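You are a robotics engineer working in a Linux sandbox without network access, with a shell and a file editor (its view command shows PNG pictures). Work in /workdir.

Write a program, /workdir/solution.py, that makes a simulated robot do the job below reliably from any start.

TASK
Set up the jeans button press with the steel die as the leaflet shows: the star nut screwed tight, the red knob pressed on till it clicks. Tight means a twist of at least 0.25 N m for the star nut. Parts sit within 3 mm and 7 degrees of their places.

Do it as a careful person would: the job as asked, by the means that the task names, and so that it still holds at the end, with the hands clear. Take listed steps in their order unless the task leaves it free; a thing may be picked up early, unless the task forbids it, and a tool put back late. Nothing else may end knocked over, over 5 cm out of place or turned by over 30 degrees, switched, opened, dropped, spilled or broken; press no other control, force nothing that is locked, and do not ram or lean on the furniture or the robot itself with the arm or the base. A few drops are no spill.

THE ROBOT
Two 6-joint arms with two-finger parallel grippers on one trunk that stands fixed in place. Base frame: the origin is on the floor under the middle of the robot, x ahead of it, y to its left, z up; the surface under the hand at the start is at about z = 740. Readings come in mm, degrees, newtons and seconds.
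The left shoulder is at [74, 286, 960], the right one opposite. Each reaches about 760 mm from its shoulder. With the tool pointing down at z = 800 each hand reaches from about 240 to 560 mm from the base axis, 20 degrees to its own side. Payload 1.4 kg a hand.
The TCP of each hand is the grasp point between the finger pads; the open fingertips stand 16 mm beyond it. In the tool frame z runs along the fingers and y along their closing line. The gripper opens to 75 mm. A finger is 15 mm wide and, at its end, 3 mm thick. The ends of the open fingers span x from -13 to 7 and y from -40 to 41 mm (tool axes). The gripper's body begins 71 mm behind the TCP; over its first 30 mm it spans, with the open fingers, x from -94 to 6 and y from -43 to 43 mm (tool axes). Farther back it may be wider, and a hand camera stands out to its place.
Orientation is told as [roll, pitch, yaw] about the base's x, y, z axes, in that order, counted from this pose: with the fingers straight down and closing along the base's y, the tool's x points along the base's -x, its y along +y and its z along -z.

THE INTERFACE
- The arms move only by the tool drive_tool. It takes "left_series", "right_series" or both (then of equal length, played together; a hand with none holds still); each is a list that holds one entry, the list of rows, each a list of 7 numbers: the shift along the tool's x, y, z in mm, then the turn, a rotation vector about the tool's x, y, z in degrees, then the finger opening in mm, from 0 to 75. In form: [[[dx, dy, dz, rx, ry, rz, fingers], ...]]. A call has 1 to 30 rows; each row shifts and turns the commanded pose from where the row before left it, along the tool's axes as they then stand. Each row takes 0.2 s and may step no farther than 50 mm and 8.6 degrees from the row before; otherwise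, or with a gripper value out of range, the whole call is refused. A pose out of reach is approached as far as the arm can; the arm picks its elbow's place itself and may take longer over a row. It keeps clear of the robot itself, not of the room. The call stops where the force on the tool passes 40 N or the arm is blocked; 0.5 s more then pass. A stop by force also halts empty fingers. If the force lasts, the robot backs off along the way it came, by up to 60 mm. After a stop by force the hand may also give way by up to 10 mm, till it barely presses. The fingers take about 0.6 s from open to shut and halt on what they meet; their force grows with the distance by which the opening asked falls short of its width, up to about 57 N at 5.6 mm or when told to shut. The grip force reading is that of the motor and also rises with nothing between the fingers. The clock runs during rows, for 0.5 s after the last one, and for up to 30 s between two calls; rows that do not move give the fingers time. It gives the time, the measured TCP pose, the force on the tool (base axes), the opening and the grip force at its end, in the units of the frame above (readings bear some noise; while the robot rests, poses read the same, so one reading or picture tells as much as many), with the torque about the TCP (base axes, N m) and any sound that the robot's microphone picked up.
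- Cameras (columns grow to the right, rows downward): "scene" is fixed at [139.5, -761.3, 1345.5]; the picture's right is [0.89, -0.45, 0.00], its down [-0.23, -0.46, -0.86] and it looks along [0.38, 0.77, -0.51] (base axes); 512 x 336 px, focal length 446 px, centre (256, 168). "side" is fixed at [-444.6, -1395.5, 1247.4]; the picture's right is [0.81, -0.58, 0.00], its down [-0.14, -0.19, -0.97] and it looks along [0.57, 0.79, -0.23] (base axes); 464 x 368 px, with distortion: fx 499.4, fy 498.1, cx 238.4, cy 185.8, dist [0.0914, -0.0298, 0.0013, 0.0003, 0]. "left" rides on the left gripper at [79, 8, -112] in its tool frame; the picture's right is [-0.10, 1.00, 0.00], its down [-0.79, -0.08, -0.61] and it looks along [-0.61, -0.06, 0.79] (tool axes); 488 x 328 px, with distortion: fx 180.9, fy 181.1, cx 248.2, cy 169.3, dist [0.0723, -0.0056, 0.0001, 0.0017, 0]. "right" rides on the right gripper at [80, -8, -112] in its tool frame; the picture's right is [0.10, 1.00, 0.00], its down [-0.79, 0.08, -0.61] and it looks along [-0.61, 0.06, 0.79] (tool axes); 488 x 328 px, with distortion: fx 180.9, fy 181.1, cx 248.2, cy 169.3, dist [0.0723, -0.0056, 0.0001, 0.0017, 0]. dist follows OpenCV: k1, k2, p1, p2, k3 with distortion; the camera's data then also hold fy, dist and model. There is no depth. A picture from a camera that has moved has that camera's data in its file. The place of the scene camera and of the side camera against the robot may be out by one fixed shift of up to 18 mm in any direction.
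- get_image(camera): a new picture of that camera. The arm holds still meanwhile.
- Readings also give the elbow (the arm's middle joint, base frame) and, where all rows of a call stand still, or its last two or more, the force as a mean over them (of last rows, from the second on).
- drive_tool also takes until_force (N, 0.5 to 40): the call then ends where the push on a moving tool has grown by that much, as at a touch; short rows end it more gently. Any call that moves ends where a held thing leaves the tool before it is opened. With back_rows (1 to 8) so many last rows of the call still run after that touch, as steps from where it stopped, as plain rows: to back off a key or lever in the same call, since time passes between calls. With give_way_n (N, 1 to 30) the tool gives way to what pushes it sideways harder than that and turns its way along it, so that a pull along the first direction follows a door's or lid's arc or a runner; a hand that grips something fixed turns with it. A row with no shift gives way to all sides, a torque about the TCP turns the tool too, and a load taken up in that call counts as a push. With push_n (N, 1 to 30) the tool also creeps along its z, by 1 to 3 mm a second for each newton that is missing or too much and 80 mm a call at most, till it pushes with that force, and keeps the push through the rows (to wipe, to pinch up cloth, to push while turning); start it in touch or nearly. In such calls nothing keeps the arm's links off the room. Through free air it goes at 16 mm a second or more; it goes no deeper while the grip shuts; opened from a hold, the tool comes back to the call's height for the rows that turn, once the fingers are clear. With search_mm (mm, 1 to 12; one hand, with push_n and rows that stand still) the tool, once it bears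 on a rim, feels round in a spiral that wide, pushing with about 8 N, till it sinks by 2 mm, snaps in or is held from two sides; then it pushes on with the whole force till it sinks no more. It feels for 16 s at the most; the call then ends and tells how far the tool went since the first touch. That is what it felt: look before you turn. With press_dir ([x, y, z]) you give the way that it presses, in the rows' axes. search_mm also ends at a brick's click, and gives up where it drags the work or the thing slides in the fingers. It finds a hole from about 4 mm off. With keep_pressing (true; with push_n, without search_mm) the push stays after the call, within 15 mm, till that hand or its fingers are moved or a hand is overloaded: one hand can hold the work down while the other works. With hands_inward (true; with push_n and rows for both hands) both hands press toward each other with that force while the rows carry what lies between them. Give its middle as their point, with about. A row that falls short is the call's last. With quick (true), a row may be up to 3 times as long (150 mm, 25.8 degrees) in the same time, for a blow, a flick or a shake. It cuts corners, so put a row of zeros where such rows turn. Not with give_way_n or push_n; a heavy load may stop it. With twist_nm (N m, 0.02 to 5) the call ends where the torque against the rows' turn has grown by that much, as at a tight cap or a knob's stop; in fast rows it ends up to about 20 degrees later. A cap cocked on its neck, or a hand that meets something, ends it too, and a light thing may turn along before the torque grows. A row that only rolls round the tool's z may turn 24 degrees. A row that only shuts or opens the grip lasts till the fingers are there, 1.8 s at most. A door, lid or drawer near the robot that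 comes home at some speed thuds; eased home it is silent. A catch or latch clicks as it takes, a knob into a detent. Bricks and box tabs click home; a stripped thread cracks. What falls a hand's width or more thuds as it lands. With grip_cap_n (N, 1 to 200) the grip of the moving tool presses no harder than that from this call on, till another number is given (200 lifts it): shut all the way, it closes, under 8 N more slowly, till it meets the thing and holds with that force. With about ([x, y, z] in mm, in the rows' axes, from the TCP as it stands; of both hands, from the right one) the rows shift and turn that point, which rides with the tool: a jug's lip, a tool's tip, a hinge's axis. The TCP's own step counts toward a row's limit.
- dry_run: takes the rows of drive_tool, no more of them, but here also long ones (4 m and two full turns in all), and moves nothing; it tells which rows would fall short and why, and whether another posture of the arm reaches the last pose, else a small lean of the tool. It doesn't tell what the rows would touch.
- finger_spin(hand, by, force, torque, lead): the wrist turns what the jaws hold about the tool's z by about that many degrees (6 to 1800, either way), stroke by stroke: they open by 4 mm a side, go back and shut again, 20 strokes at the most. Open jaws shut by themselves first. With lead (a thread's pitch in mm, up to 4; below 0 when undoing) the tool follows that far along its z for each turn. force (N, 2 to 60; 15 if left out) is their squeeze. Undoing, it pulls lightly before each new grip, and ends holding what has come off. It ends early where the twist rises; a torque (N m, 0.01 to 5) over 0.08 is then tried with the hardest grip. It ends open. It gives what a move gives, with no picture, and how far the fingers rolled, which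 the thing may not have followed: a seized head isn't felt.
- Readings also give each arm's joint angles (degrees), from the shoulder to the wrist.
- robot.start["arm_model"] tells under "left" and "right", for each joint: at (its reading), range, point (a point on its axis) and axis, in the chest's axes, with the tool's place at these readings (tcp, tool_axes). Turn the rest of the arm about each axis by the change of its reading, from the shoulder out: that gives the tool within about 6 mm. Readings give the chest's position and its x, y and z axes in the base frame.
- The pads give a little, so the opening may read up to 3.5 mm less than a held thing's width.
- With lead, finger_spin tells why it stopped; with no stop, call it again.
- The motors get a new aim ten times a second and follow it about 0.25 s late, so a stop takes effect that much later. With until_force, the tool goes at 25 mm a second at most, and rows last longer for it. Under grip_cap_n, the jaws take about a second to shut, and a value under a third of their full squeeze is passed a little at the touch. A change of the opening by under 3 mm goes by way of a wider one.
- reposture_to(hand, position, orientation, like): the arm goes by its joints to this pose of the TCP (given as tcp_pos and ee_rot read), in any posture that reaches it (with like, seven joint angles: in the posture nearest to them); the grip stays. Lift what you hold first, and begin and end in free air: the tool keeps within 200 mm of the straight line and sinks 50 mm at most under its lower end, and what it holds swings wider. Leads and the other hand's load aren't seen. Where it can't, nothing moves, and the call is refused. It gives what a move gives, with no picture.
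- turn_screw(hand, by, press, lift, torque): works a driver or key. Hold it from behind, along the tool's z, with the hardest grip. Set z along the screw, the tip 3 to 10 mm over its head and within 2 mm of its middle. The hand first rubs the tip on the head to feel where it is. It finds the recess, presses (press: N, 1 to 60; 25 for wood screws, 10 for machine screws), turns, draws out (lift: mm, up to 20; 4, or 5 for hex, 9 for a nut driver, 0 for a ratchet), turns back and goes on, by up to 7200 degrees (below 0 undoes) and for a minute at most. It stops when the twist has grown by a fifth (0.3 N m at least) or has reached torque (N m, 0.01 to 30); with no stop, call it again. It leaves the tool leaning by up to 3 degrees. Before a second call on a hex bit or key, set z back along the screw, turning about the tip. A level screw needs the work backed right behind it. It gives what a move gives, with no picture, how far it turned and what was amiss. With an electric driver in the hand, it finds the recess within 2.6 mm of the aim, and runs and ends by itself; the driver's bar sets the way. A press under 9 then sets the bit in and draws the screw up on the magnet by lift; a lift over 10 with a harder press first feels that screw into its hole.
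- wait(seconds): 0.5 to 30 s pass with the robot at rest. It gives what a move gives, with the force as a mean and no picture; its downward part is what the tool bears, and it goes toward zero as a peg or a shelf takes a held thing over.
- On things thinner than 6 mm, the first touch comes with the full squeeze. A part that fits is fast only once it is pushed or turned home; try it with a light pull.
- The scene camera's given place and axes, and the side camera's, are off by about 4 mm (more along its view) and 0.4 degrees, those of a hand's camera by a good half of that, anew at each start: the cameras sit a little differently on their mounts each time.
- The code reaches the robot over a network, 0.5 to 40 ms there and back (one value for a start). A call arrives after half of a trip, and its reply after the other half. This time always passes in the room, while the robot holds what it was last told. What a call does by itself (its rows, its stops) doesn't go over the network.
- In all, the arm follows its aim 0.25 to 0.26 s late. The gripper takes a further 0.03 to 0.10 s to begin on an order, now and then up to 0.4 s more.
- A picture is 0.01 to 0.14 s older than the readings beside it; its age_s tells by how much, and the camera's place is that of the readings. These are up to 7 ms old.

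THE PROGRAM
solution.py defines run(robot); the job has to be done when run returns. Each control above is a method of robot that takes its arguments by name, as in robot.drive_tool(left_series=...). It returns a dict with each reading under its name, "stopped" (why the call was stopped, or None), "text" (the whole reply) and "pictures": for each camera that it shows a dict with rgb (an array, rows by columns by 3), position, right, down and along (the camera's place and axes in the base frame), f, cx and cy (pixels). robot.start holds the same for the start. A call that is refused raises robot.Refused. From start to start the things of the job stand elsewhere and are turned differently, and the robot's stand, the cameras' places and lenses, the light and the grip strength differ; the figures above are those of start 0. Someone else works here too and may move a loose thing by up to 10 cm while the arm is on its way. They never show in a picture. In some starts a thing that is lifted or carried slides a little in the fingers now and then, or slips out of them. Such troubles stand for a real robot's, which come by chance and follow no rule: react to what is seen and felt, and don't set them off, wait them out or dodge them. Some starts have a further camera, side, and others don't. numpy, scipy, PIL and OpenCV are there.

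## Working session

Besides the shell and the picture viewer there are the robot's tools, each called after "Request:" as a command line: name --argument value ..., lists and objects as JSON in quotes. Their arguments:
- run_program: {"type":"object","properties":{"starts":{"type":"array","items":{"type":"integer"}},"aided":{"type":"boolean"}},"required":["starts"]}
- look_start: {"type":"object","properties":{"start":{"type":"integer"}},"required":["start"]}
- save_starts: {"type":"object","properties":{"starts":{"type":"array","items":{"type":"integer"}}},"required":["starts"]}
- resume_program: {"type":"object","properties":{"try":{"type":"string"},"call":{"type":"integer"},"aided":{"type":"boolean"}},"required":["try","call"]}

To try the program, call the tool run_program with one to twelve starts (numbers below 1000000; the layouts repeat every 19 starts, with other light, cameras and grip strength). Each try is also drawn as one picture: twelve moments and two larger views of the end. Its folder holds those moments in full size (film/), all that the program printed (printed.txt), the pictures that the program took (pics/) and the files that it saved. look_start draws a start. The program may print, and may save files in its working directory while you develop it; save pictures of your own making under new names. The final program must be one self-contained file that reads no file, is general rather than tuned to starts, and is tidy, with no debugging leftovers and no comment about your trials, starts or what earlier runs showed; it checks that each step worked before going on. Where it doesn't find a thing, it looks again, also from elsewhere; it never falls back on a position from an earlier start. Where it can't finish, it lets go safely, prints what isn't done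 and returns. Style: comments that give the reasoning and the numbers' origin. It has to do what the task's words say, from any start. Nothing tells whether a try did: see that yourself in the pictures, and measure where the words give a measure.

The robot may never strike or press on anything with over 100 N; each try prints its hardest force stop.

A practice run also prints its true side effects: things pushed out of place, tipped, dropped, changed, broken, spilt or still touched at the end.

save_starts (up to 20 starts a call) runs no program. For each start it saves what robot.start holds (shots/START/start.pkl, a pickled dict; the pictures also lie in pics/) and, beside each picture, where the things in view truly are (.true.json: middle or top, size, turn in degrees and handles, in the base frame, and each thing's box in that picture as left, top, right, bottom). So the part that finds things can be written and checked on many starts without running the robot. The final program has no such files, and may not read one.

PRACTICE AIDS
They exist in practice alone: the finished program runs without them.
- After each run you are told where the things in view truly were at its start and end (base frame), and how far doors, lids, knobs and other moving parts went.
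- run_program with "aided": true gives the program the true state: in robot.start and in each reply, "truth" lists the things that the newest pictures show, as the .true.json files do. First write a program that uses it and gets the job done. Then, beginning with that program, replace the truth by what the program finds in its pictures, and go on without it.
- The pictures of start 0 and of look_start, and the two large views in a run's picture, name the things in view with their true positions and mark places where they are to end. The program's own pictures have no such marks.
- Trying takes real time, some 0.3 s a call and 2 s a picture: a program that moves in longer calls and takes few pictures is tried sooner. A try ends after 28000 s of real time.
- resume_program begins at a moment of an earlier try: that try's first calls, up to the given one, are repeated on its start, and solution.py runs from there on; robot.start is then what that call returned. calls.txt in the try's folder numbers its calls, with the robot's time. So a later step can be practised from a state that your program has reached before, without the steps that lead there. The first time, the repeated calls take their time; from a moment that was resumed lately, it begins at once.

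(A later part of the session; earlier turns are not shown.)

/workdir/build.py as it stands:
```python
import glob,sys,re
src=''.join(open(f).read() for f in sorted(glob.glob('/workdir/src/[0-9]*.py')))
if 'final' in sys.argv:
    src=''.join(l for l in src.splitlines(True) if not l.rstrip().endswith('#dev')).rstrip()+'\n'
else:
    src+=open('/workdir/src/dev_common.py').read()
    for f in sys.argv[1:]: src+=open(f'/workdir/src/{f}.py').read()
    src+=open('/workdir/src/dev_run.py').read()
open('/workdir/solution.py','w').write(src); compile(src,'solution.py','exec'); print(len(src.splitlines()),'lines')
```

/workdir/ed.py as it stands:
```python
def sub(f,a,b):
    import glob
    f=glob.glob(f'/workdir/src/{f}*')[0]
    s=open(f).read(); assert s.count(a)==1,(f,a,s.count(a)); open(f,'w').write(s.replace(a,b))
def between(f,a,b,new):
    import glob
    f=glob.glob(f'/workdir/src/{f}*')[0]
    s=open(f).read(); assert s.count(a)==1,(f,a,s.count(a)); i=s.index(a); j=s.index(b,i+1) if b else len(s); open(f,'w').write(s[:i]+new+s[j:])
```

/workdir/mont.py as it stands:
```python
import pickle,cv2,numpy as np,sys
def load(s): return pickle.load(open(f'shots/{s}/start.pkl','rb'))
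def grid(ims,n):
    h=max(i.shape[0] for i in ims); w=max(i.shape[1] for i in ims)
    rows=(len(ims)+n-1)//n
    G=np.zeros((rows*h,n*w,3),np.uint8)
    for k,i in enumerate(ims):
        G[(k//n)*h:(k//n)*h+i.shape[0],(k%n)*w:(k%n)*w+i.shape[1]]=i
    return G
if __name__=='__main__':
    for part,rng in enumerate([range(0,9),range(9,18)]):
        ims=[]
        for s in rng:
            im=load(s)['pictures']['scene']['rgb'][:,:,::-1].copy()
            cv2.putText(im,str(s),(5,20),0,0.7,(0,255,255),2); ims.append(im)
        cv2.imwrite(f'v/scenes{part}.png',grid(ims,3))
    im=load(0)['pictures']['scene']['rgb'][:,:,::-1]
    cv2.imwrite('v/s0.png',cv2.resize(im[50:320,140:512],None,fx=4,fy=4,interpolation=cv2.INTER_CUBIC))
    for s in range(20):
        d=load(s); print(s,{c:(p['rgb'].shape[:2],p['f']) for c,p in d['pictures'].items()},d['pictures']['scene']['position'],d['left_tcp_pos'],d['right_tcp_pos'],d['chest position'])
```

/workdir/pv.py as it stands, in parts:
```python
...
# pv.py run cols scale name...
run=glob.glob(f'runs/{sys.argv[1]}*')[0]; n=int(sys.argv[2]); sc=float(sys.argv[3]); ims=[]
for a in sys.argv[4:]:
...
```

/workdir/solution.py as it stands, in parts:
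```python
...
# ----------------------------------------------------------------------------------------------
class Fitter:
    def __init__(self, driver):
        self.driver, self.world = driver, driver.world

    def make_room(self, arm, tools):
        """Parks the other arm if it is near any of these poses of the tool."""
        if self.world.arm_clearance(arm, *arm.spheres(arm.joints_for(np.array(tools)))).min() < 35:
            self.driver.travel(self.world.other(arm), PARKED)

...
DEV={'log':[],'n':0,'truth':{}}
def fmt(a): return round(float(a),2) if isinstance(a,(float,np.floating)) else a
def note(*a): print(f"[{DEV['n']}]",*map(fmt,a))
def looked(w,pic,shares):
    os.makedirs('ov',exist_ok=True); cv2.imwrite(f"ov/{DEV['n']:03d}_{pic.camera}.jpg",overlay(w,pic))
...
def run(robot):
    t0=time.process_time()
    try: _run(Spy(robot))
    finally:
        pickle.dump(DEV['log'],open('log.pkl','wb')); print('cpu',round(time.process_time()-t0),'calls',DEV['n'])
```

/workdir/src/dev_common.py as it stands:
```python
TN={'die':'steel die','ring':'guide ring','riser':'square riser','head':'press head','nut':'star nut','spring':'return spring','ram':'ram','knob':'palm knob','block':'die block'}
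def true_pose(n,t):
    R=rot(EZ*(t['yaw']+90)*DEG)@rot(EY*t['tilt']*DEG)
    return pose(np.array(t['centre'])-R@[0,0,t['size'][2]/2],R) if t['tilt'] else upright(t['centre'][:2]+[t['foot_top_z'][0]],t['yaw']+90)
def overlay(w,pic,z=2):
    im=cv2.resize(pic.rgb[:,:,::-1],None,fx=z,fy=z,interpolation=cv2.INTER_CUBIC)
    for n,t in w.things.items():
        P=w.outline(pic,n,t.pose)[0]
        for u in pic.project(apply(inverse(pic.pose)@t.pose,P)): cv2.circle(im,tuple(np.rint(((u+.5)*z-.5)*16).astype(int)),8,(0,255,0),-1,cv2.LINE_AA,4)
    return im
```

Request:
run_program --starts '[8,14,17,1]' --aided true

```text
start 8: the program crashed; ended at 73 s after 60 calls; force stops 0; side effects: press die is still touched; picture: runs/007_start8/film.png
truly, at the start (base frame, mm): steel die middle [469.0, -226.0, 753.0], turned 140.0 degrees; guide ring middle [477.0, 110.0, 749.0], turned -89.0 degrees; square riser middle [448.0, 186.0, 765.0], turned -39.0 degrees; press head middle [367.0, -43.0, 754.0], turned -178.0 degrees; return spring middle [299.0, -38.0, 754.0], turned -78.0 degrees; ram middle [422.0, -239.0, 783.0], turned 102.0 degrees; star nut middle [345.0, -191.0, 750.0], turned 56.0 degrees; palm knob middle [476.0, -92.0, 756.0], turned 170.0 degrees; eyelet die middle [480.0, -165.0, 771.0], turned -90.0 degrees; die block middle [480.0, -165.0, 755.0], turned -90.0 degrees; yellow t-shirt middle [406.0, -387.0, 761.0], its own corners (two of the hem, then the upper outer ends) [[339.0, -349.0, 742.0], [456.0, -472.0, 742.0], [464.0, -439.0, 780.0], [356.0, -282.0, 741.0]], the middle of its top edge [503.0, -406.0, 744.0], 24% lying open
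truly, at the end (base frame, mm): steel die middle [465.0, -20.0, 762.0], turned -165.0 degrees; guide ring middle [477.0, 110.0, 749.0], turned -89.0 degrees; square riser middle [448.0, 186.0, 765.0], turned -39.0 degrees; press head middle [367.0, -43.0, 754.0], turned -178.0 degrees; return spring middle [299.0, -38.0, 754.0], turned -78.0 degrees; ram middle [422.0, -239.0, 783.0], turned 102.0 degrees; star nut middle [345.0, -191.0, 750.0], turned 56.0 degrees; palm knob middle [476.0, -92.0, 756.0], turned 170.0 degrees; eyelet die middle [480.0, -165.0, 771.0], turned -90.0 degrees; die block middle [480.0, -165.0, 755.0], turned -90.0 degrees; leaflet middle [706.0, -37.0, 873.0], turned -89.0 degrees; yellow t-shirt middle [406.0, -387.0, 761.0], its own corners (two of the hem, then the upper outer ends) [[339.0, -349.0, 742.0], [456.0, -472.0, 742.0], [464.0, -439.0, 780.0], [356.0, -282.0, 741.0]], the middle of its top edge [503.0, -406.0, 744.0], 24% lying open
d:0.87 block:0.71 riser:0.65 knob:0.36 nut:0.69 ring:0.90 ram:0.19 die:0.53
[30]   look right base:0.77 head:0.90 block:0.80 knob:0.32 ring:0.87 ram:0.19 die:0.44
[33]   look right base:0.65 block:0.71 knob:0.24 nut:0.54 ring:0.79 ram:0.13 die:0.20
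[33] grasp miss [ 0.06 -0.69  0.47] right 10 [  9.84  44.86  90.9   35.56  86.44 -11.09]
[36]   look right base:0.76 head:0.88 block:0.78 knob:0.32 nut:0.67 ring:0.86 ram:0.20 die:0.49
[38] watch 330.0 [ 0.38 -0.66 -0.64] 7.58
[39]   look right base:0.83 head:0.92 knob:0.78 ring:0.95 spring:0.60 die:0.77
[40]   look left base:0.62 head:0.86 block:0.88 knob:0.36 nut:0.53 spring:0.71 die:0.32
[40] slid [-0.16  0.02 -0.43  0.03 -2.51 -0.  ] [465.93 -21.52 798.55] ([465.0, -22.0, 798.0], -165.0, 1, [785.0, 811.0], 0)
[42]   look right base:0.83 head:0.91 knob:0.69 ring:0.88 spring:0.69 die:0.72
[43]   look left base:0.58 head:0.90 block:0.92 knob:0.48 nut:0.56 spring:0.75 die:0.39
[43] slid [-0.26  0.02  0.12  0.03 -0.36 -0.  ] [467.03 -18.23 782.58] ([466.0, -19.0, 782.0], -165.0, 2, [769.0, 796.0], 0)
[46]   look right base:0.83 head:0.90 knob:0.72 ring:0.92 spring:0.80 die:0.56
[47]   look left base:0.56 head:0.90 block:0.92 knob:0.60 nut:0.55 spring:0.72 die:0.31
[47] slid [-0.13  0.    0.07  0.01 -0.21 -0.  ] [464.67 -19.37 774.46] ([464.0, -20.0, 774.0], -164.0, 3, [761.0, 788.0], 0)
[53] down [ -0.76   0.27 -13.61   0.12   0.13  -0.02] 1.83
[54] down [ -0.65   0.3  -12.24   0.12   0.13   0.1 ] 3.46
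[55] down [ 0.09  0.21 -8.97  0.01  0.07  0.2 ] 3.19
[56] down [-0.43 -0.03 -7.73 -0.12  0.3   0.13] 4.94
[57] down [ 0.43 -0.7  -4.84 -0.02  0.28 -0.  ] 5.06
[58] down [ 0.29 -0.71 -1.08 -0.09  0.4  -0.04] 6.13
[59] down [ 0.01 -0.74 -0.18 -0.09  0.4   0.01] 8.24
[60] pressed [-0.04 -0.44 -0.08 -0.11  0.3  -0.  ] [ 0.4 -0.1  3.4]
cpu 4 calls 60
Traceback (most recent call last):
  File "solution.py", line 1653, in run
    try: _run(Spy(robot))
         ~~~~^^^^^^^^^^^^
  File "solution.py", line 1617, in run
    if f.fit(name): break
       ~~~~~^^^^^^
  File "solution.py", line 1566, in fit
    self.insert(arm)
    ~~~~~~~~~~~^^^^^
  File "solution.py", line 1471, in insert
    if short() > max(HOME, caught - 2):
                     ^^^^
NameError: name 'HOME' is not defined. Did you mean: 'HOVER'?

start 14: the program crashed; ended at 81 s after 58 calls; force stops 0; side effects: press die is still touched; picture: runs/007_start14/film.png
truly, at the start (base frame, mm): steel die middle [339.0, -128.0, 753.0], turned -116.0 degrees; guide ring middle [557.0, -21.0, 749.0], turned 114.0 degrees; square riser middle [397.0, 210.0, 765.0], turned -40.0 degrees; press head middle [411.0, 127.0, 754.0], turned -111.0 degrees; return spring middle [511.0, 149.0, 754.0], turned 54.0 degrees; ram middle [353.0, -188.0, 783.0], turned 173.0 degrees; star nut middle [270.0, 27.0, 750.0], turned -133.0 degrees; palm knob middle [245.0, -119.0, 756.0], turned 14.0 degrees; eyelet die middle [436.0, -103.0, 771.0], turned -92.0 degrees; die block middle [436.0, -103.0, 755.0], turned -92.0 degrees; yellow t-shirt middle [356.0, -337.0, 761.0], its own corners (two of the hem, then the upper outer ends) [[289.0, -299.0, 742.0], [406.0, -422.0, 742.0], [414.0, -389.0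, 780.0], [306.0, -232.0, 741.0]], the middle of its top edge [453.0, -356.0, 744.0], 24% lying open; leaflet middle [704.0, 62.0, 873.0], turned -86.0 degrees
truly, at the end (base frame, mm): steel die middle [415.0, 30.0, 762.0], turned -75.0 degrees; guide ring middle [557.0, -21.0, 749.0], turned 114.0 degrees; square riser middle [397.0, 210.0, 765.0], turned -40.0 degrees; press head middle [411.0, 127.0, 754.0], turned -111.0 degrees; return spring middle [511.0, 149.0, 754.0], turned 54.0 degrees; ram middle [353.0, -188.0, 783.0], turned 173.0 degrees; star nut middle [270.0, 27.0, 750.0], turned -133.0 degrees; palm knob middle [245.0, -119.0, 756.0], turned 14.0 degrees; eyelet die middle [435.0, -102.0, 771.0], turned -93.0 degrees; die block middle [435.0, -102.0, 755.0], turned -93.0 degrees; leaflet middle [704.0, 62.0, 873.0], turned -86.0 degrees; yellow t-shirt middle [356.0, -337.0, 761.0], its own corners (two of the hem, then the upper outer ends) [[289.0, -299.0, 742.0], [406.0, -422.0, 742.0], [414.0, -389.0, 780.0], [306.0, -232.0, 741.0]], the middle of its top edge [453.0, -356.0, 744.0], 24% lying open
 right base:0.68 head:0.76 block:0.93 riser:0.54 ring:0.91 spring:0.64
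[24]   look right base:0.78 head:0.67 riser:0.65 knob:0.70 nut:0.64 spring:0.81
[25] ===== die
[25] plan die 2.76
[27]   look right base:0.79 block:0.89 knob:0.91 nut:0.60 ram:0.67 die:0.37
[29]   look right base:0.80 block:0.87 knob:0.69 nut:0.56 ram:0.62 die:0.31
[31]   look right block:0.86 knob:0.50 nut:0.49 ram:0.56 die:0.34
[33] grasp miss [ 0.32 -0.63  0.93] right 5 [ 34.62  32.39 112.98  28.29  88.59 -22.24]
[36]   look right base:0.79 block:0.67 knob:0.66 nut:0.56 ram:0.65 die:0.51
[38] watch 420.0 [-0.2  -0.74 -0.64] 16.43
[39]   look right base:0.80 head:0.73 nut:0.59 ring:0.88 spring:0.78 die:0.55
[40]   look left base:0.72 head:0.82 block:0.66 nut:0.60 ring:0.96 spring:0.29 die:0.54
[40] slid [-0.61 -0.   -0.39 -0.01 -2.18  0.  ] [414.93  29.3  800.52] ([415.0, 29.0, 800.0], -76.0, 2, [787.0, 813.0], 0)
[42]   look right base:0.79 nut:0.58 ring:0.82 spring:0.70 die:0.52
[43]   look left base:0.74 head:0.80 block:0.68 nut:0.61 ring:0.95 spring:0.34 die:0.54
[43] slid [-0.15  0.    0.15 -0.   -0.19  0.  ] [415.91  31.45 783.04] ([416.0, 31.0, 783.0], -75.0, 3, [769.0, 796.0], 0)
[45]   look right base:0.79 nut:0.56 ring:0.82 spring:0.63 die:0.47
[46]   look left base:0.72 head:0.79 block:0.70 knob:0.90 nut:0.60 ring:0.90 spring:0.34 die:0.05
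[46] slid [-0.12 -0.    0.   -0.01 -0.2  -0.  ] [415.92  31.05 775.14] ([415.0, 30.0, 774.0], -75.0, 4, [760.0, 788.0], 0)
[53] down [ -0.46  -1.16 -13.11  -0.09   0.27  -0.14] 4.59
[54] down [-0.44 -0.23 -9.55 -0.17  0.16 -0.04] 4.03
[55] down [-0.59 -0.07 -9.13 -0.18  0.26 -0.02] 6.61
[56] down [-0.55  0.06 -4.83 -0.18  0.26  0.01] 5.31
[57] down [ 0.1   0.06 -0.56  0.13  0.11 -0.14] 5.88
[58] pressed [ 0.5  -0.97 -0.46 -0.14 -0.03 -0.19] [3.1 2.4 4.4]
cpu 4 calls 58
Traceback (most recent call last):
  File "solution.py", line 1653, in run
    try: _run(Spy(robot))
         ~~~~^^^^^^^^^^^^
  File "solution.py", line 1617, in run
    if f.fit(name): break
       ~~~~~^^^^^^
  File "solution.py", line 1566, in fit
    self.insert(arm)
    ~~~~~~~~~~~^^^^^
  File "solution.py", line 1471, in insert
    if short() > max(HOME, caught - 2):
                     ^^^^
NameError: name 'HOME' is not defined. Did you mean: 'HOVER'?

start 17: the program crashed; ended at 78 s after 62 calls; force stops 0; side effects: press die is still touched; picture: runs/007_start17/film.png
truly, at the start (base frame, mm): steel die middle [477.0, 98.0, 753.0], turned -59.0 degrees; guide ring middle [334.0, 132.0, 749.0], turned -93.0 degrees; square riser middle [544.0, 297.0, 765.0], turned -60.0 degrees; press head middle [496.0, 190.0, 754.0], turned -169.0 degrees; return spring middle [359.0, 23.0, 754.0], turned 99.0 degrees; ram middle [584.0, -17.0, 783.0], turned -139.0 degrees; star nut middle [308.0, -63.0, 750.0], turned -49.0 degrees; palm knob middle [311.0, -181.0, 756.0], turned 24.0 degrees; eyelet die middle [480.0, -115.0, 771.0], turned -90.0 degrees; die block middle [480.0, -115.0, 755.0], turned -90.0 degrees; yellow t-shirt middle [406.0, -337.0, 761.0],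 its own corners (two of the hem, then the upper outer ends) [[339.0, -299.0, 742.0], [456.0, -422.0, 742.0], [464.0, -389.0, 780.0], [356.0, -232.0, 741.0]], the middle of its top edge [503.0, -356.0, 744.0], 24% lying open
truly, at the end (base frame, mm): steel die middle [465.0, 30.0, 761.0], turned -135.0 degrees; guide ring middle [334.0, 132.0, 749.0], turned -93.0 degrees; square riser middle [544.0, 297.0, 765.0], turned -60.0 degrees; press head middle [496.0, 190.0, 754.0], turned -169.0 degrees; return spring middle [359.0, 23.0, 754.0], turned 99.0 degrees; ram middle [584.0, -17.0, 783.0], turned -139.0 degrees; star nut middle [308.0, -63.0, 750.0], turned -49.0 degrees; palm knob middle [311.0, -181.0, 756.0], turned 24.0 degrees; eyelet die middle [480.0, -115.0, 771.0], turned -90.0 degrees; die block middle [480.0, -115.0, 755.0], turned -90.0 degrees; leaflet middle [779.0, 102.0, 873.0], turned -86.0 degrees; yellow t-shirt middle [406.0, -337.0, 761.0], its own corners (two of the hem, then the upper outer ends) [[339.0, -299.0, 742.0], [456.0, -422.0, 742.0], [464.0, -389.0, 780.0], [356.0, -232.0, 741.0]], the middle of its top edge [503.0, -356.0, 744.0], 24% lying open
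4 ram:0.66 die:0.39
[24]   look right base:0.68 block:0.92 knob:0.52 nut:0.96 ram:0.76 die:0.63
[25] ===== die
[25] plan die 2.94
[27]   look left base:0.74 head:0.89 block:0.93 riser:0.72 ram:0.83 die:0.55
[30]   look left base:0.71 head:0.77 block:0.94 riser:0.65 ram:0.99 die:0.52
[33]   look left base:0.75 head:0.81 block:0.95 riser:0.83 die:0.44
[35] grasp miss [-0.4   0.08  0.44] left 10 [24.99 56.05 69.39 47.83 94.73 25.21]
[38]   look left base:0.69 head:0.81 block:0.94 riser:0.65 ram:0.99 die:0.67
[40] watch 330.0 [ 0.38  0.66 -0.64] 7.61
[41]   look left base:0.82 block:0.91 knob:0.75 nut:0.53 spring:0.48 ram:0.79 die:0.73
[42]   look right base:0.76 head:0.79 nut:0.66 ring:0.97 spring:0.79 ram:0.61 die:0.59
[42] slid [-0.11  0.   -0.81  0.01 -1.71 -0.  ] [466.18  32.89 801.86] ([466.0, 32.0, 801.0], -134.0, 2, [788.0, 815.0], 0)
[44]   look left base:0.79 block:0.87 knob:0.74 nut:0.54 spring:0.42 ram:0.78 die:0.67
[45]   look right base:0.75 nut:0.64 ring:0.97 spring:0.78 die:0.61
[45] slid [-0.15 -0.    0.24 -0.01  0.22  0.  ] [464.42  29.89 782.77] ([464.0, 29.0, 782.0], -135.0, 3, [769.0, 796.0], 0)
[48]   look left base:0.78 block:0.89 knob:0.73 nut:0.48 spring:0.46 die:0.47
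[49]   look right base:0.76 riser:0.74 nut:0.65 ring:0.97 spring:0.76 die:0.49
[49] slid [-0.11 -0.    0.18  0.    0.01 -0.  ] [465.69  29.62 774.18] ([465.0, 29.0, 774.0], -135.0, 3, [760.0, 788.0], 0)
[56] down [ -0.05  -0.18 -13.68  -0.09  -0.11  -0.15] 2.52
[57] down [-0.71  0.12 -9.92  0.44  0.13 -0.24] 1.75
[58] down [-1.07 -0.29 -8.41  0.31  0.2  -0.21] 3.25
[59] down [-1.05 -0.44 -5.65  0.37  0.32 -0.22] 3.48
[60] down [-0.9   0.02 -5.35  0.34  0.41  0.02] 6.19
[61] down [ 0.13  0.15 -0.25  0.13  0.06  0.04] 4.08
[62] pressed [ 0.68  0.22 -0.06  0.24 -0.01  0.06] [-1.2  0.6  2.3]
cpu 4 calls 62
Traceback (most recent call last):
  File "solution.py", line 1653, in run
    try: _run(Spy(robot))
         ~~~~^^^^^^^^^^^^
  File "solution.py", line 1617, in run
    if f.fit(name): break
       ~~~~~^^^^^^
  File "solution.py", line 1566, in fit
    self.insert(arm)
    ~~~~~~~~~~~^^^^^
  File "solution.py", line 1471, in insert
    if short() > max(HOME, caught - 2):
                     ^^^^
NameError: name 'HOME' is not defined. Did you mean: 'HOVER'?

start 1: the program crashed; ended at 55 s after 46 calls; force stops 0; side effects: press die is still touched; picture: runs/007_start1/film.png
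truly, at the start (base frame, mm): steel die middle [499.0, 414.0, 753.0], turned -114.0 degrees; guide ring middle [575.0, 388.0, 749.0], turned 46.0 degrees; square riser middle [395.0, 539.0, 765.0], turned 162.0 degrees; press head middle [251.0, 413.0, 754.0], turned 93.0 degrees; return spring middle [439.0, 75.0, 754.0], turned 11.0 degrees; ram middle [414.0, 159.0, 783.0], turned 150.0 degrees; star nut middle [316.0, 253.0, 750.0], turned 137.0 degrees; palm knob middle [411.0, 459.0, 756.0], turned 42.0 degrees; eyelet die middle [527.0, 223.0, 771.0], turned -45.0 degrees; die block middle [527.0, 223.0, 755.0], turned -45.0 degrees; yellow t-shirt middle [631.0, 14.0, 761.0], its own corners (two of the hem, then the upper outer ends) [[558.0, -7.0, 742.0], [726.0, -11.0, 742.0], [709.0, 18.0, 780.0], [521.0, 52.0, 741.0]], the middle of its top edge [713.0, 69.0, 744.0], 24% lying open; leaflet middle [633.0, 572.0, 873.0], turned -36.0 degrees
truly, at the end (base frame, mm): steel die middle [414.0, 315.0, 761.0], turned -180.0 degrees; guide ring middle [575.0, 388.0, 749.0], turned 46.0 degrees; square riser middle [395.0, 539.0, 765.0], turned 162.0 degrees; press head middle [251.0, 413.0, 754.0], turned 93.0 degrees; return spring middle [439.0, 75.0, 754.0], turned 11.0 degrees; ram middle [414.0, 159.0, 783.0], turned 150.0 degrees; star nut middle [316.0, 253.0, 750.0], turned 137.0 degrees; palm knob middle [411.0, 459.0, 756.0], turned 42.0 degrees; eyelet die middle [527.0, 223.0, 771.0], turned -45.0 degrees; die block middle [527.0, 223.0, 755.0], turned -45.0 degrees; leaflet middle [633.0, 572.0, 873.0], turned -36.0 degrees; yellow t-shirt middle [631.0, 14.0, 761.0], its own corners (two of the hem, then the upper outer ends) [[558.0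, -7.0, 742.0], [726.0, -11.0, 742.0], [709.0, 18.0, 780.0], [521.0, 52.0, 741.0]], the middle of its top edge [713.0, 69.0, 744.0], 24% lying open
0.69 riser:0.63 knob:0.59 ring:0.95 die:0.56
[14] ===== die
[14] plan die 1.46
[16]   look left base:0.79 block:0.92 riser:0.57 knob:0.69 ring:0.97 die:0.55
[18]   look left base:0.79 block:0.91 riser:0.66 knob:0.70 ring:0.95 die:0.46
[24]   look left base:0.71 block:0.88 riser:0.91 knob:0.42 ring:0.96 die:0.47
[27] grasp miss [-0.18  0.39 -0.34] left 0 [-16.14  58.04  65.44  53.01  91.46  19.53]
[30]   look left base:0.77 block:0.89 riser:0.66 knob:0.78 ring:0.87 die:0.66
[32] watch 260.0 [ 0.45  0.78 -0.42] 3.22
[33]   look left base:0.77 block:0.84 knob:0.62 nut:0.58 ring:0.94 ram:0.83 die:0.61
[34]   look right base:0.77 head:0.73 block:0.94 riser:0.81 knob:0.81 nut:0.92 ring:0.87 ram:0.47 die:0.48
[34] slid [-0.23  0.01 -0.28  0.01 -1.77  0.  ] [413.61 315.8  799.79] ([414.0, 315.0, 800.0], -179.0, 1, [786.0, 813.0], 0)
[36]   look left base:0.75 block:0.89 knob:0.52 nut:0.59 ring:0.94 ram:0.83 die:0.53
[37]   look right base:0.77 head:0.74 block:0.94 riser:0.81 knob:0.81 nut:0.92 ring:0.87 ram:0.51 die:0.56
[37] slid [-0.12  0.    0.12  0.   -0.13  0.  ] [414.59 315.15 785.25] ([414.0, 315.0, 785.0], -180.0, 2, [772.0, 799.0], 0)
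[39]   look left base:0.75 block:0.96 knob:0.55 nut:0.55 ring:0.93 ram:0.80 die:0.57
[40]   look right base:0.77 head:0.74 block:0.93 riser:0.81 knob:0.81 nut:0.92 ring:0.89 ram:0.52 die:0.32
[40] slid [ 0.02 -0.01  0.07 -0.02 -0.08 -0.  ] [414.17 314.99 775.88] ([414.0, 314.0, 776.0], -180.0, 2, [762.0, 789.0], 0)
[41] down [ -0.7    0.35 -12.57  -0.11   0.1    0.17] 0.69
[42] down [-0.79  0.25 -9.41 -0.15  0.22  0.12] 0.53
[43] down [ 0.06  0.24 -5.78 -0.15  0.21  0.1 ] 0
[44] down [-0.33  0.2  -2.15 -0.15  0.2   0.19] 0
[45] down [-0.28  0.05 -0.65 -0.2   0.11  0.18] 1.5
[46] pressed [-0.27  0.52 -0.35 -0.06  0.14  0.17] [-0.5 -0.1  2.7]
cpu 3 calls 46
Traceback (most recent call last):
  File "solution.py", line 1653, in run
    try: _run(Spy(robot))
         ~~~~^^^^^^^^^^^^
  File "solution.py", line 1617, in run
    if f.fit(name): break
       ~~~~~^^^^^^
  File "solution.py", line 1566, in fit
    self.insert(arm)
    ~~~~~~~~~~~^^^^^
  File "solution.py", line 1471, in insert
    if short() > max(HOME, caught - 2):
                     ^^^^
NameError: name 'HOME' is not defined. Did you mean: 'HOVER'?
```

```bash
cd /workdir; cat >> build.py <<'E'
import dis,builtins
code=compile(src,'solution.py','exec'); G={}; exec(code,G)
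def walk(c):
    for i in dis.get_instructions(c):
        if i.opname=='LOAD_GLOBAL' and i.argval not in G and not hasattr(builtins,i.argval): print('UNDEFINED',i.argval,c.co_name)
    for k in c.co_consts:
        if hasattr(k,'co_code'): walk(k)
walk(code)
E
python3 - <<'E'
from ed import *
sub('80_','class Fitter:','HOME = 2.0      # a part this near its depth (mm) is in; the task allows 3 and the cameras are good to 1\n\n\nclass Fitter:')
sub('dev_run','''def note(*a): print(f"[{DEV['n']}]",*map(fmt,a))''','''def note(*a):
    with open('notes.txt','a') as f: print(f"[{DEV['n']}]",*map(fmt,a),file=f)''')
sub('dev_run','''    finally:''','''    except Exception:
        import traceback; note(traceback.format_exc()); print('CRASH',traceback.format_exc()[-150:])
    finally:''')
sub('dev_run',"print('cpu',","note('cpu',")
E
python3 build.py x1
```

```text
1661 lines
```

Request:
run_program --starts '[8,14,1]' --aided true

```text
start 8: the program ran to its end; ended at 255 s after 293 calls; force stops 0; side effects: press head is still touched; picture: runs/008_start8/film.png
truly, at the start (base frame, mm): steel die middle [469.0, -226.0, 753.0], turned 140.0 degrees; guide ring middle [477.0, 110.0, 749.0], turned -89.0 degrees; square riser middle [448.0, 186.0, 765.0], turned -39.0 degrees; press head middle [367.0, -43.0, 754.0], turned -178.0 degrees; return spring middle [299.0, -38.0, 754.0], turned -78.0 degrees; ram middle [422.0, -239.0, 783.0], turned 102.0 degrees; star nut middle [345.0, -191.0, 750.0], turned 56.0 degrees; palm knob middle [476.0, -92.0, 756.0], turned 170.0 degrees; eyelet die middle [480.0, -165.0, 771.0], turned -90.0 degrees; die block middle [480.0, -165.0, 755.0], turned -90.0 degrees; yellow t-shirt middle [406.0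, -387.0, 761.0], its own corners (two of the hem, then the upper outer ends) [[339.0, -349.0, 742.0], [456.0, -472.0, 742.0], [464.0, -439.0, 780.0], [356.0, -282.0, 741.0]], the middle of its top edge [503.0, -406.0, 744.0], 24% lying open
truly, at the end (base frame, mm): steel die middle [465.0, -20.0, 761.0], turned -164.0 degrees; guide ring middle [465.0, -20.0, 769.0], turned -90.0 degrees; square riser middle [541.0, -20.0, 785.0], turned -90.0 degrees; press head middle [503.0, -20.0, 823.0], turned -90.0 degrees; return spring middle [299.0, -38.0, 754.0], turned -78.0 degrees; ram middle [422.0, -239.0, 783.0], turned 102.0 degrees; star nut middle [345.0, -191.0, 750.0], turned 55.0 degrees; palm knob middle [476.0, -92.0, 756.0], turned 170.0 degrees; eyelet die middle [480.0, -165.0, 771.0], turned -90.0 degrees; die block middle [480.0, -165.0, 755.0], turned -90.0 degrees; yellow t-shirt middle [406.0, -387.0, 761.0], its own corners (two of the hem, then the upper outer ends) [[339.0, -349.0, 742.0], [456.0, -472.0, 742.0], [464.0, -439.0, 780.0], [356.0, -282.0, 741.0]], the middle of its top edge [503.0, -406.0, 744.0], 24% lying open; leaflet middle [706.0, -37.0, 873.0], turned -89.0 degrees

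start 14: the program ran to its end; ended at 263 s after 292 calls; force stops 0; side effects: none; picture: runs/008_start14/film.png
truly, at the start (base frame, mm): steel die middle [339.0, -128.0, 753.0], turned -116.0 degrees; guide ring middle [557.0, -21.0, 749.0], turned 114.0 degrees; square riser middle [397.0, 210.0, 765.0], turned -40.0 degrees; press head middle [411.0, 127.0, 754.0], turned -111.0 degrees; return spring middle [511.0, 149.0, 754.0], turned 54.0 degrees; ram middle [353.0, -188.0, 783.0], turned 173.0 degrees; star nut middle [270.0, 27.0, 750.0], turned -133.0 degrees; palm knob middle [245.0, -119.0, 756.0], turned 14.0 degrees; eyelet die middle [436.0, -103.0, 771.0], turned -92.0 degrees; die block middle [436.0, -103.0, 755.0], turned -92.0 degrees; yellow t-shirt middle [356.0, -337.0, 761.0], its own corners (two of the hem, then the upper outer ends) [[289.0, -299.0, 742.0], [406.0, -422.0, 742.0], [414.0, -389.0, 780.0], [306.0, -232.0, 741.0]], the middle of its top edge [453.0, -356.0, 744.0], 24% lying open; leaflet middle [704.0, 62.0, 873.0], turned -86.0 degrees
truly, at the end (base frame, mm): steel die middle [415.0, 30.0, 761.0], turned -150.0 degrees; guide ring middle [414.0, 30.0, 769.0], turned 136.0 degrees; square riser middle [491.0, 30.0, 785.0], turned 0.0 degrees; press head middle [453.0, 30.0, 823.0], turned -90.0 degrees; return spring middle [511.0, 149.0, 754.0], turned 54.0 degrees; ram middle [353.0, -188.0, 783.0], turned 173.0 degrees; star nut middle [270.0, 27.0, 750.0], turned -133.0 degrees; palm knob middle [245.0, -119.0, 756.0], turned 14.0 degrees; eyelet die middle [436.0, -103.0, 771.0], turned -92.0 degrees; die block middle [436.0, -103.0, 755.0], turned -92.0 degrees; leaflet middle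 [704.0, 62.0, 873.0], turned -86.0 degrees; yellow t-shirt middle [356.0, -337.0, 761.0], its own corners (two of the hem, then the upper outer ends) [[289.0, -299.0, 742.0], [406.0, -422.0, 742.0], [414.0, -389.0, 780.0], [306.0, -232.0, 741.0]], the middle of its top edge [453.0, -356.0, 744.0], 24% lying open

start 1: the program ran to its end; ended at 253 s after 295 calls; force stops 0; side effects: none; picture: runs/008_start1/film.png
truly, at the start (base frame, mm): steel die middle [499.0, 414.0, 753.0], turned -114.0 degrees; guide ring middle [575.0, 388.0, 749.0], turned 46.0 degrees; square riser middle [395.0, 539.0, 765.0], turned 162.0 degrees; press head middle [251.0, 413.0, 754.0], turned 93.0 degrees; return spring middle [439.0, 75.0, 754.0], turned 11.0 degrees; ram middle [414.0, 159.0, 783.0], turned 150.0 degrees; star nut middle [316.0, 253.0, 750.0], turned 137.0 degrees; palm knob middle [411.0, 459.0, 756.0], turned 42.0 degrees; eyelet die middle [527.0, 223.0, 771.0], turned -45.0 degrees; die block middle [527.0, 223.0, 755.0], turned -45.0 degrees; yellow t-shirt middle [631.0, 14.0, 761.0], its own corners (two of the hem, then the upper outer ends) [[558.0, -7.0, 742.0], [726.0, -11.0, 742.0], [709.0, 18.0, 780.0], [521.0, 52.0, 741.0]], the middle of its top edge [713.0, 69.0, 744.0], 24% lying open; leaflet middle [633.0, 572.0, 873.0], turned -36.0 degrees
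truly, at the end (base frame, mm): steel die middle [414.0, 314.0, 761.0], turned 180.0 degrees; guide ring middle [414.0, 315.0, 769.0], turned 90.0 degrees; square riser middle [468.0, 368.0, 785.0], turned 135.0 degrees; press head middle [440.0, 342.0, 823.0], turned -45.0 degrees; return spring middle [439.0, 75.0, 754.0], turned 11.0 degrees; ram middle [414.0, 159.0, 783.0], turned 150.0 degrees; star nut middle [315.0, 255.0, 750.0], turned 137.0 degrees; palm knob middle [411.0, 459.0, 756.0], turned 42.0 degrees; eyelet die middle [527.0, 223.0, 771.0], turned -45.0 degrees; die block middle [527.0, 223.0, 755.0], turned -45.0 degrees; yellow t-shirt middle [631.0, 14.0, 761.0], its own corners (two of the hem, then the upper outer ends) [[558.0, -7.0, 742.0], [726.0, -11.0, 742.0], [709.0, 18.0, 780.0], [521.0, 52.0, 741.0]], the middle of its top edge [713.0, 69.0, 744.0], 24% lying open; leaflet middle [633.0, 572.0, 873.0], turned -36.0 degrees
```

```bash
cd /workdir; for s in 8 14 1; do echo "--- $s"; grep "EXC\|search\|=====\|REFIND\|plan with" runs/008_start$s/notes.txt | cut -c1-130; done; awk '/===== head/,0' runs/008_start8/notes.txt | grep -v down | cut -c1-150 | tail -22; grep "look\|grasp" runs/008_start14/notes.txt | tail -9
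```

```text
--- 8
[25] ===== die
[60] ===== ring
[105] ===== riser
[162] ===== head
[200] ===== nut
[208] EXC Lost('the fingers closed to 43 mm on the nut')
[214] REFIND nut {'name': 'star nut', 'centre': [345.0, -191.0, 750.0], 'size': [45.0, 39.0, 21.0], 'yaw': 56.0, 'tilt': 0, 'foot_
[224] EXC Lost('the fingers closed to 43 mm on the nut')
[230] REFIND nut {'name': 'star nut', 'centre': [345.0, -192.0, 750.0], 'size': [45.0, 39.0, 21.0], 'yaw': 55.0, 'tilt': 0, 'foot_
[241] EXC Lost('the fingers closed to 43 mm on the nut')
[247] REFIND nut {'name': 'star nut', 'centre': [345.0, -191.0, 750.0], 'size': [45.0, 39.0, 21.0], 'yaw': 55.0, 'tilt': 0, 'foot_
[254] EXC Lost('the fingers closed to 43 mm on the nut')
[260] REFIND nut {'name': 'star nut', 'centre': [345.0, -191.0, 750.0], 'size': [45.0, 39.0, 21.0], 'yaw': 56.0, 'tilt': 0, 'foot_
[269] EXC Lost('the fingers closed to 44 mm on the nut')
[275] REFIND nut {'name': 'star nut', 'centre': [345.0, -191.0, 750.0], 'size': [45.0, 39.0, 21.0], 'yaw': 56.0, 'tilt': 0, 'foot_
[287] EXC Lost('the fingers closed to 43 mm on the nut')
[293] REFIND nut {'name': 'star nut', 'centre': [345.0, -191.0, 750.0], 'size': [45.0, 39.0, 21.0], 'yaw': 55.0, 'tilt': 0, 'foot_
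--- 14
[25] ===== die
[31] EXC Lost('the die is no longer in its place')
[36] REFIND die {'name': 'steel die', 'centre': [327.0, -60.0, 753.0], 'size': [22.0, 22.0, 26.0], 'yaw': -110.0, 'tilt': 0, 'foot
[83] ===== ring
[125] ===== riser
[169] ===== head
[209] ===== nut
[217] EXC Lost('the fingers closed to 43 mm on the nut')
[223] REFIND nut {'name': 'star nut', 'centre': [270.0, 26.0, 750.0], 'size': [45.0, 39.0, 21.0], 'yaw': -133.0, 'tilt': 0, 'foot_
[231] EXC Lost('the fingers closed to 43 mm on the nut')
[237] REFIND nut {'name': 'star nut', 'centre': [269.0, 26.0, 750.0], 'size': [45.0, 39.0, 21.0], 'yaw': -133.0, 'tilt': 0, 'foot_
[246] EXC Lost('the fingers closed to 43 mm on the nut')
[252] REFIND nut {'name': 'star nut', 'centre': [269.0, 26.0, 750.0], 'size': [45.0, 39.0, 21.0], 'yaw': -133.0, 'tilt': 0, 'foot_
[259] EXC Lost('the fingers closed to 43 mm on the nut')
[265] REFIND nut {'name': 'star nut', 'centre': [270.0, 26.0, 750.0], 'size': [45.0, 39.0, 21.0], 'yaw': -133.0, 'tilt': 0, 'foot_
[272] EXC Lost('the fingers closed to 43 mm on the nut')
[278] REFIND nut {'name': 'star nut', 'centre': [270.0, 26.0, 750.0], 'size': [45.0, 39.0, 21.0], 'yaw': -133.0, 'tilt': 0, 'foot_
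[286] EXC Lost('the fingers closed to 43 mm on the nut')
[292] REFIND nut {'name': 'star nut', 'centre': [270.0, 27.0, 750.0], 'size': [45.0, 39.0, 21.0], 'yaw': -133.0, 'tilt': 0, 'foot_
--- 1
[14] ===== die
[56] ===== ring
[104] ===== riser
[150] ===== head
[150] plan with stops 9.46
[206] ===== nut
[214] EXC Lost('the fingers closed to 43 mm on the nut')
[220] REFIND nut {'name': 'star nut', 'centre': [315.0, 253.0, 750.0], 'size': [45.0, 39.0, 21.0], 'yaw': 137.0, 'tilt': 0, 'foot_
[229] EXC Lost('the fingers closed to 43 mm on the nut')
[235] REFIND nut {'name': 'star nut', 'centre': [315.0, 253.0, 750.0], 'size': [45.0, 39.0, 21.0], 'yaw': 137.0, 'tilt': 0, 'foot_
[243] EXC Lost('the fingers closed to 43 mm on the nut')
[249] REFIND nut {'name': 'star nut', 'centre': [315.0, 254.0, 750.0], 'size': [45.0, 39.0, 21.0], 'yaw': 137.0, 'tilt': 0, 'foot_
[258] EXC Lost('the fingers closed to 43 mm on the nut')
[264] REFIND nut {'name': 'star nut', 'centre': [315.0, 254.0, 750.0], 'size': [45.0, 39.0, 21.0], 'yaw': 137.0, 'tilt': 0, 'foot_
[273] EXC Lost('the fingers closed to 44 mm on the nut')
[279] REFIND nut {'name': 'star nut', 'centre': [316.0, 255.0, 750.0], 'size': [45.0, 39.0, 21.0], 'yaw': 137.0, 'tilt': 0, 'foot_
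[289] EXC Lost('the fingers closed to 43 mm on the nut')
[295] REFIND nut {'name': 'star nut', 'centre': [315.0, 255.0, 750.0], 'size': [45.0, 39.0, 21.0], 'yaw': 137.0, 'tilt': 0, 'foot_
[247] plan nut 3.39
[249]   look right base:0.77 head:0.86 block:0.85 riser:0.85 knob:0.47 nut:0.56 ring:0.94 spring:0.72 ram:0.17
[251]   look right base:0.78 head:0.75 block:0.70 riser:0.80 knob:0.42 nut:0.34 spring:0.52 ram:0.11
[253]   look right base:0.73 block:0.39 riser:0.76 knob:0.32 nut:0.27 spring:0.44 ram:0.13
[253] grasp miss [-0.55 -0.22 -0.41] right 40 [ 18.3   17.36 156.86 -33.03  83.83  -6.25]
[254] EXC Lost('the fingers closed to 43 mm on the nut')
[260] REFIND nut {'name': 'star nut', 'centre': [345.0, -191.0, 750.0], 'size': [45.0, 39.0, 21.0], 'yaw': 56.0, 'tilt': 0, 'foot_top_z': [740.0, 761.
[260] plan nut 3.39
[262]   look right base:0.74 head:0.89 block:0.83 riser:0.83 knob:0.50 nut:0.55 ring:0.87 spring:0.62 ram:0.15
[264]   look right base:0.81 head:0.67 block:0.68 riser:0.84 knob:0.40 nut:0.36 spring:0.48 ram:0.10
[268]   look right base:0.72 block:0.35 riser:0.86 knob:0.33 nut:0.31 spring:0.52 ram:0.04
[268] grasp miss [-0.02 -0.78 -0.3 ] right 40 [ 18.53  17.42 157.04 -33.28  83.96  -6.2 ]
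[269] EXC Lost('the fingers closed to 44 mm on the nut')
[275] REFIND nut {'name': 'star nut', 'centre': [345.0, -191.0, 750.0], 'size': [45.0, 39.0, 21.0], 'yaw': 56.0, 'tilt': 0, 'foot_top_z': [740.0, 761.
[275] plan nut 3.39
[277]   look right base:0.73 head:0.86 block:0.84 riser:0.82 knob:0.46 nut:0.57 ring:0.87 spring:0.70 ram:0.15
[279]   look right base:0.78 head:0.69 block:0.68 riser:0.75 knob:0.38 nut:0.37 spring:0.49 ram:0.09
[284]   look right base:0.72 block:0.39 riser:0.84 knob:0.32 nut:0.30 spring:0.42 ram:0.28
[286] grasp miss [-1.18  0.2   0.22] right 40 [ 18.58  17.61 156.77 -33.21  84.06  -6.47]
[287] EXC Lost('the fingers closed to 43 mm on the nut')
[293] REFIND nut {'name': 'star nut', 'centre': [345.0, -191.0, 750.0], 'size': [45.0, 39.0, 21.0], 'yaw': 55.0, 'tilt': 0, 'foot_top_z': [740.0, 761.
[293] cpu 13 calls 293
[258] grasp miss [-0.32 -0.75 -0.17] left 20 [ 52.25  25.58 127.57   6.57  89.79   9.26]
[267]   look left base:0.86 head:0.66 block:0.92 riser:0.79 knob:0.70 nut:0.59 ring:0.59 spring:0.67
[269]   look left base:0.80 head:0.96 block:0.95 riser:0.72 knob:0.72 nut:0.53 ring:0.50 spring:0.65
[271]   look left base:0.74 head:0.62 block:0.93 riser:0.75 knob:0.61 nut:0.45 ring:0.41
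[271] grasp miss [-0.59  0.17 -0.95] left 20 [ 52.04  25.56 127.46   6.5   89.72   9.27]
[280]   look left base:0.87 head:0.66 block:0.91 riser:0.77 knob:0.73 nut:0.59 ring:0.62 spring:0.80
[283]   look left base:0.81 head:0.80 block:0.94 riser:0.71 knob:0.70 nut:0.52 ring:0.49 spring:0.67
[285]   look left base:0.72 head:0.66 block:0.96 riser:0.76 knob:0.65 nut:0.43
[285] grasp miss [ 0.02 -0.99  0.58] left 20 [ 52.08  25.86 127.37   6.74  89.48   9.16]
```

```bash
cd /workdir; cat > ov.py <<'E'
import sys,glob,cv2,os
from mont import grid
# ov.py run cols scale crop(x0,y0,x1,y1 or -) names...
run=sorted(glob.glob(f'runs/{sys.argv[1]}'))[0]; n=int(sys.argv[2]); sc=float(sys.argv[3]); ims=[]
for a in sys.argv[5:]:
    for f in sorted(glob.glob(f'{run}/ov/{a}*.jpg')):
        im=cv2.imread(f)
        if sys.argv[4]!='-': x0,y0,x1,y1=map(int,sys.argv[4].split(',')); im=im[y0:y1,x0:x1]
        im=cv2.resize(im,None,fx=sc,fy=sc,interpolation=cv2.INTER_AREA if sc<1 else cv2.INTER_CUBIC); cv2.putText(im,os.path.basename(f)[:-4],(5,16),0,0.5,(0,255,255),1); ims.append(im)
cv2.imwrite('v/a.png',grid(ims,n))
E
python3 ov.py 008_start8 3 1.3 330,160,650,420 277 279 284 039 042 046
```

```text
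(no output)
```

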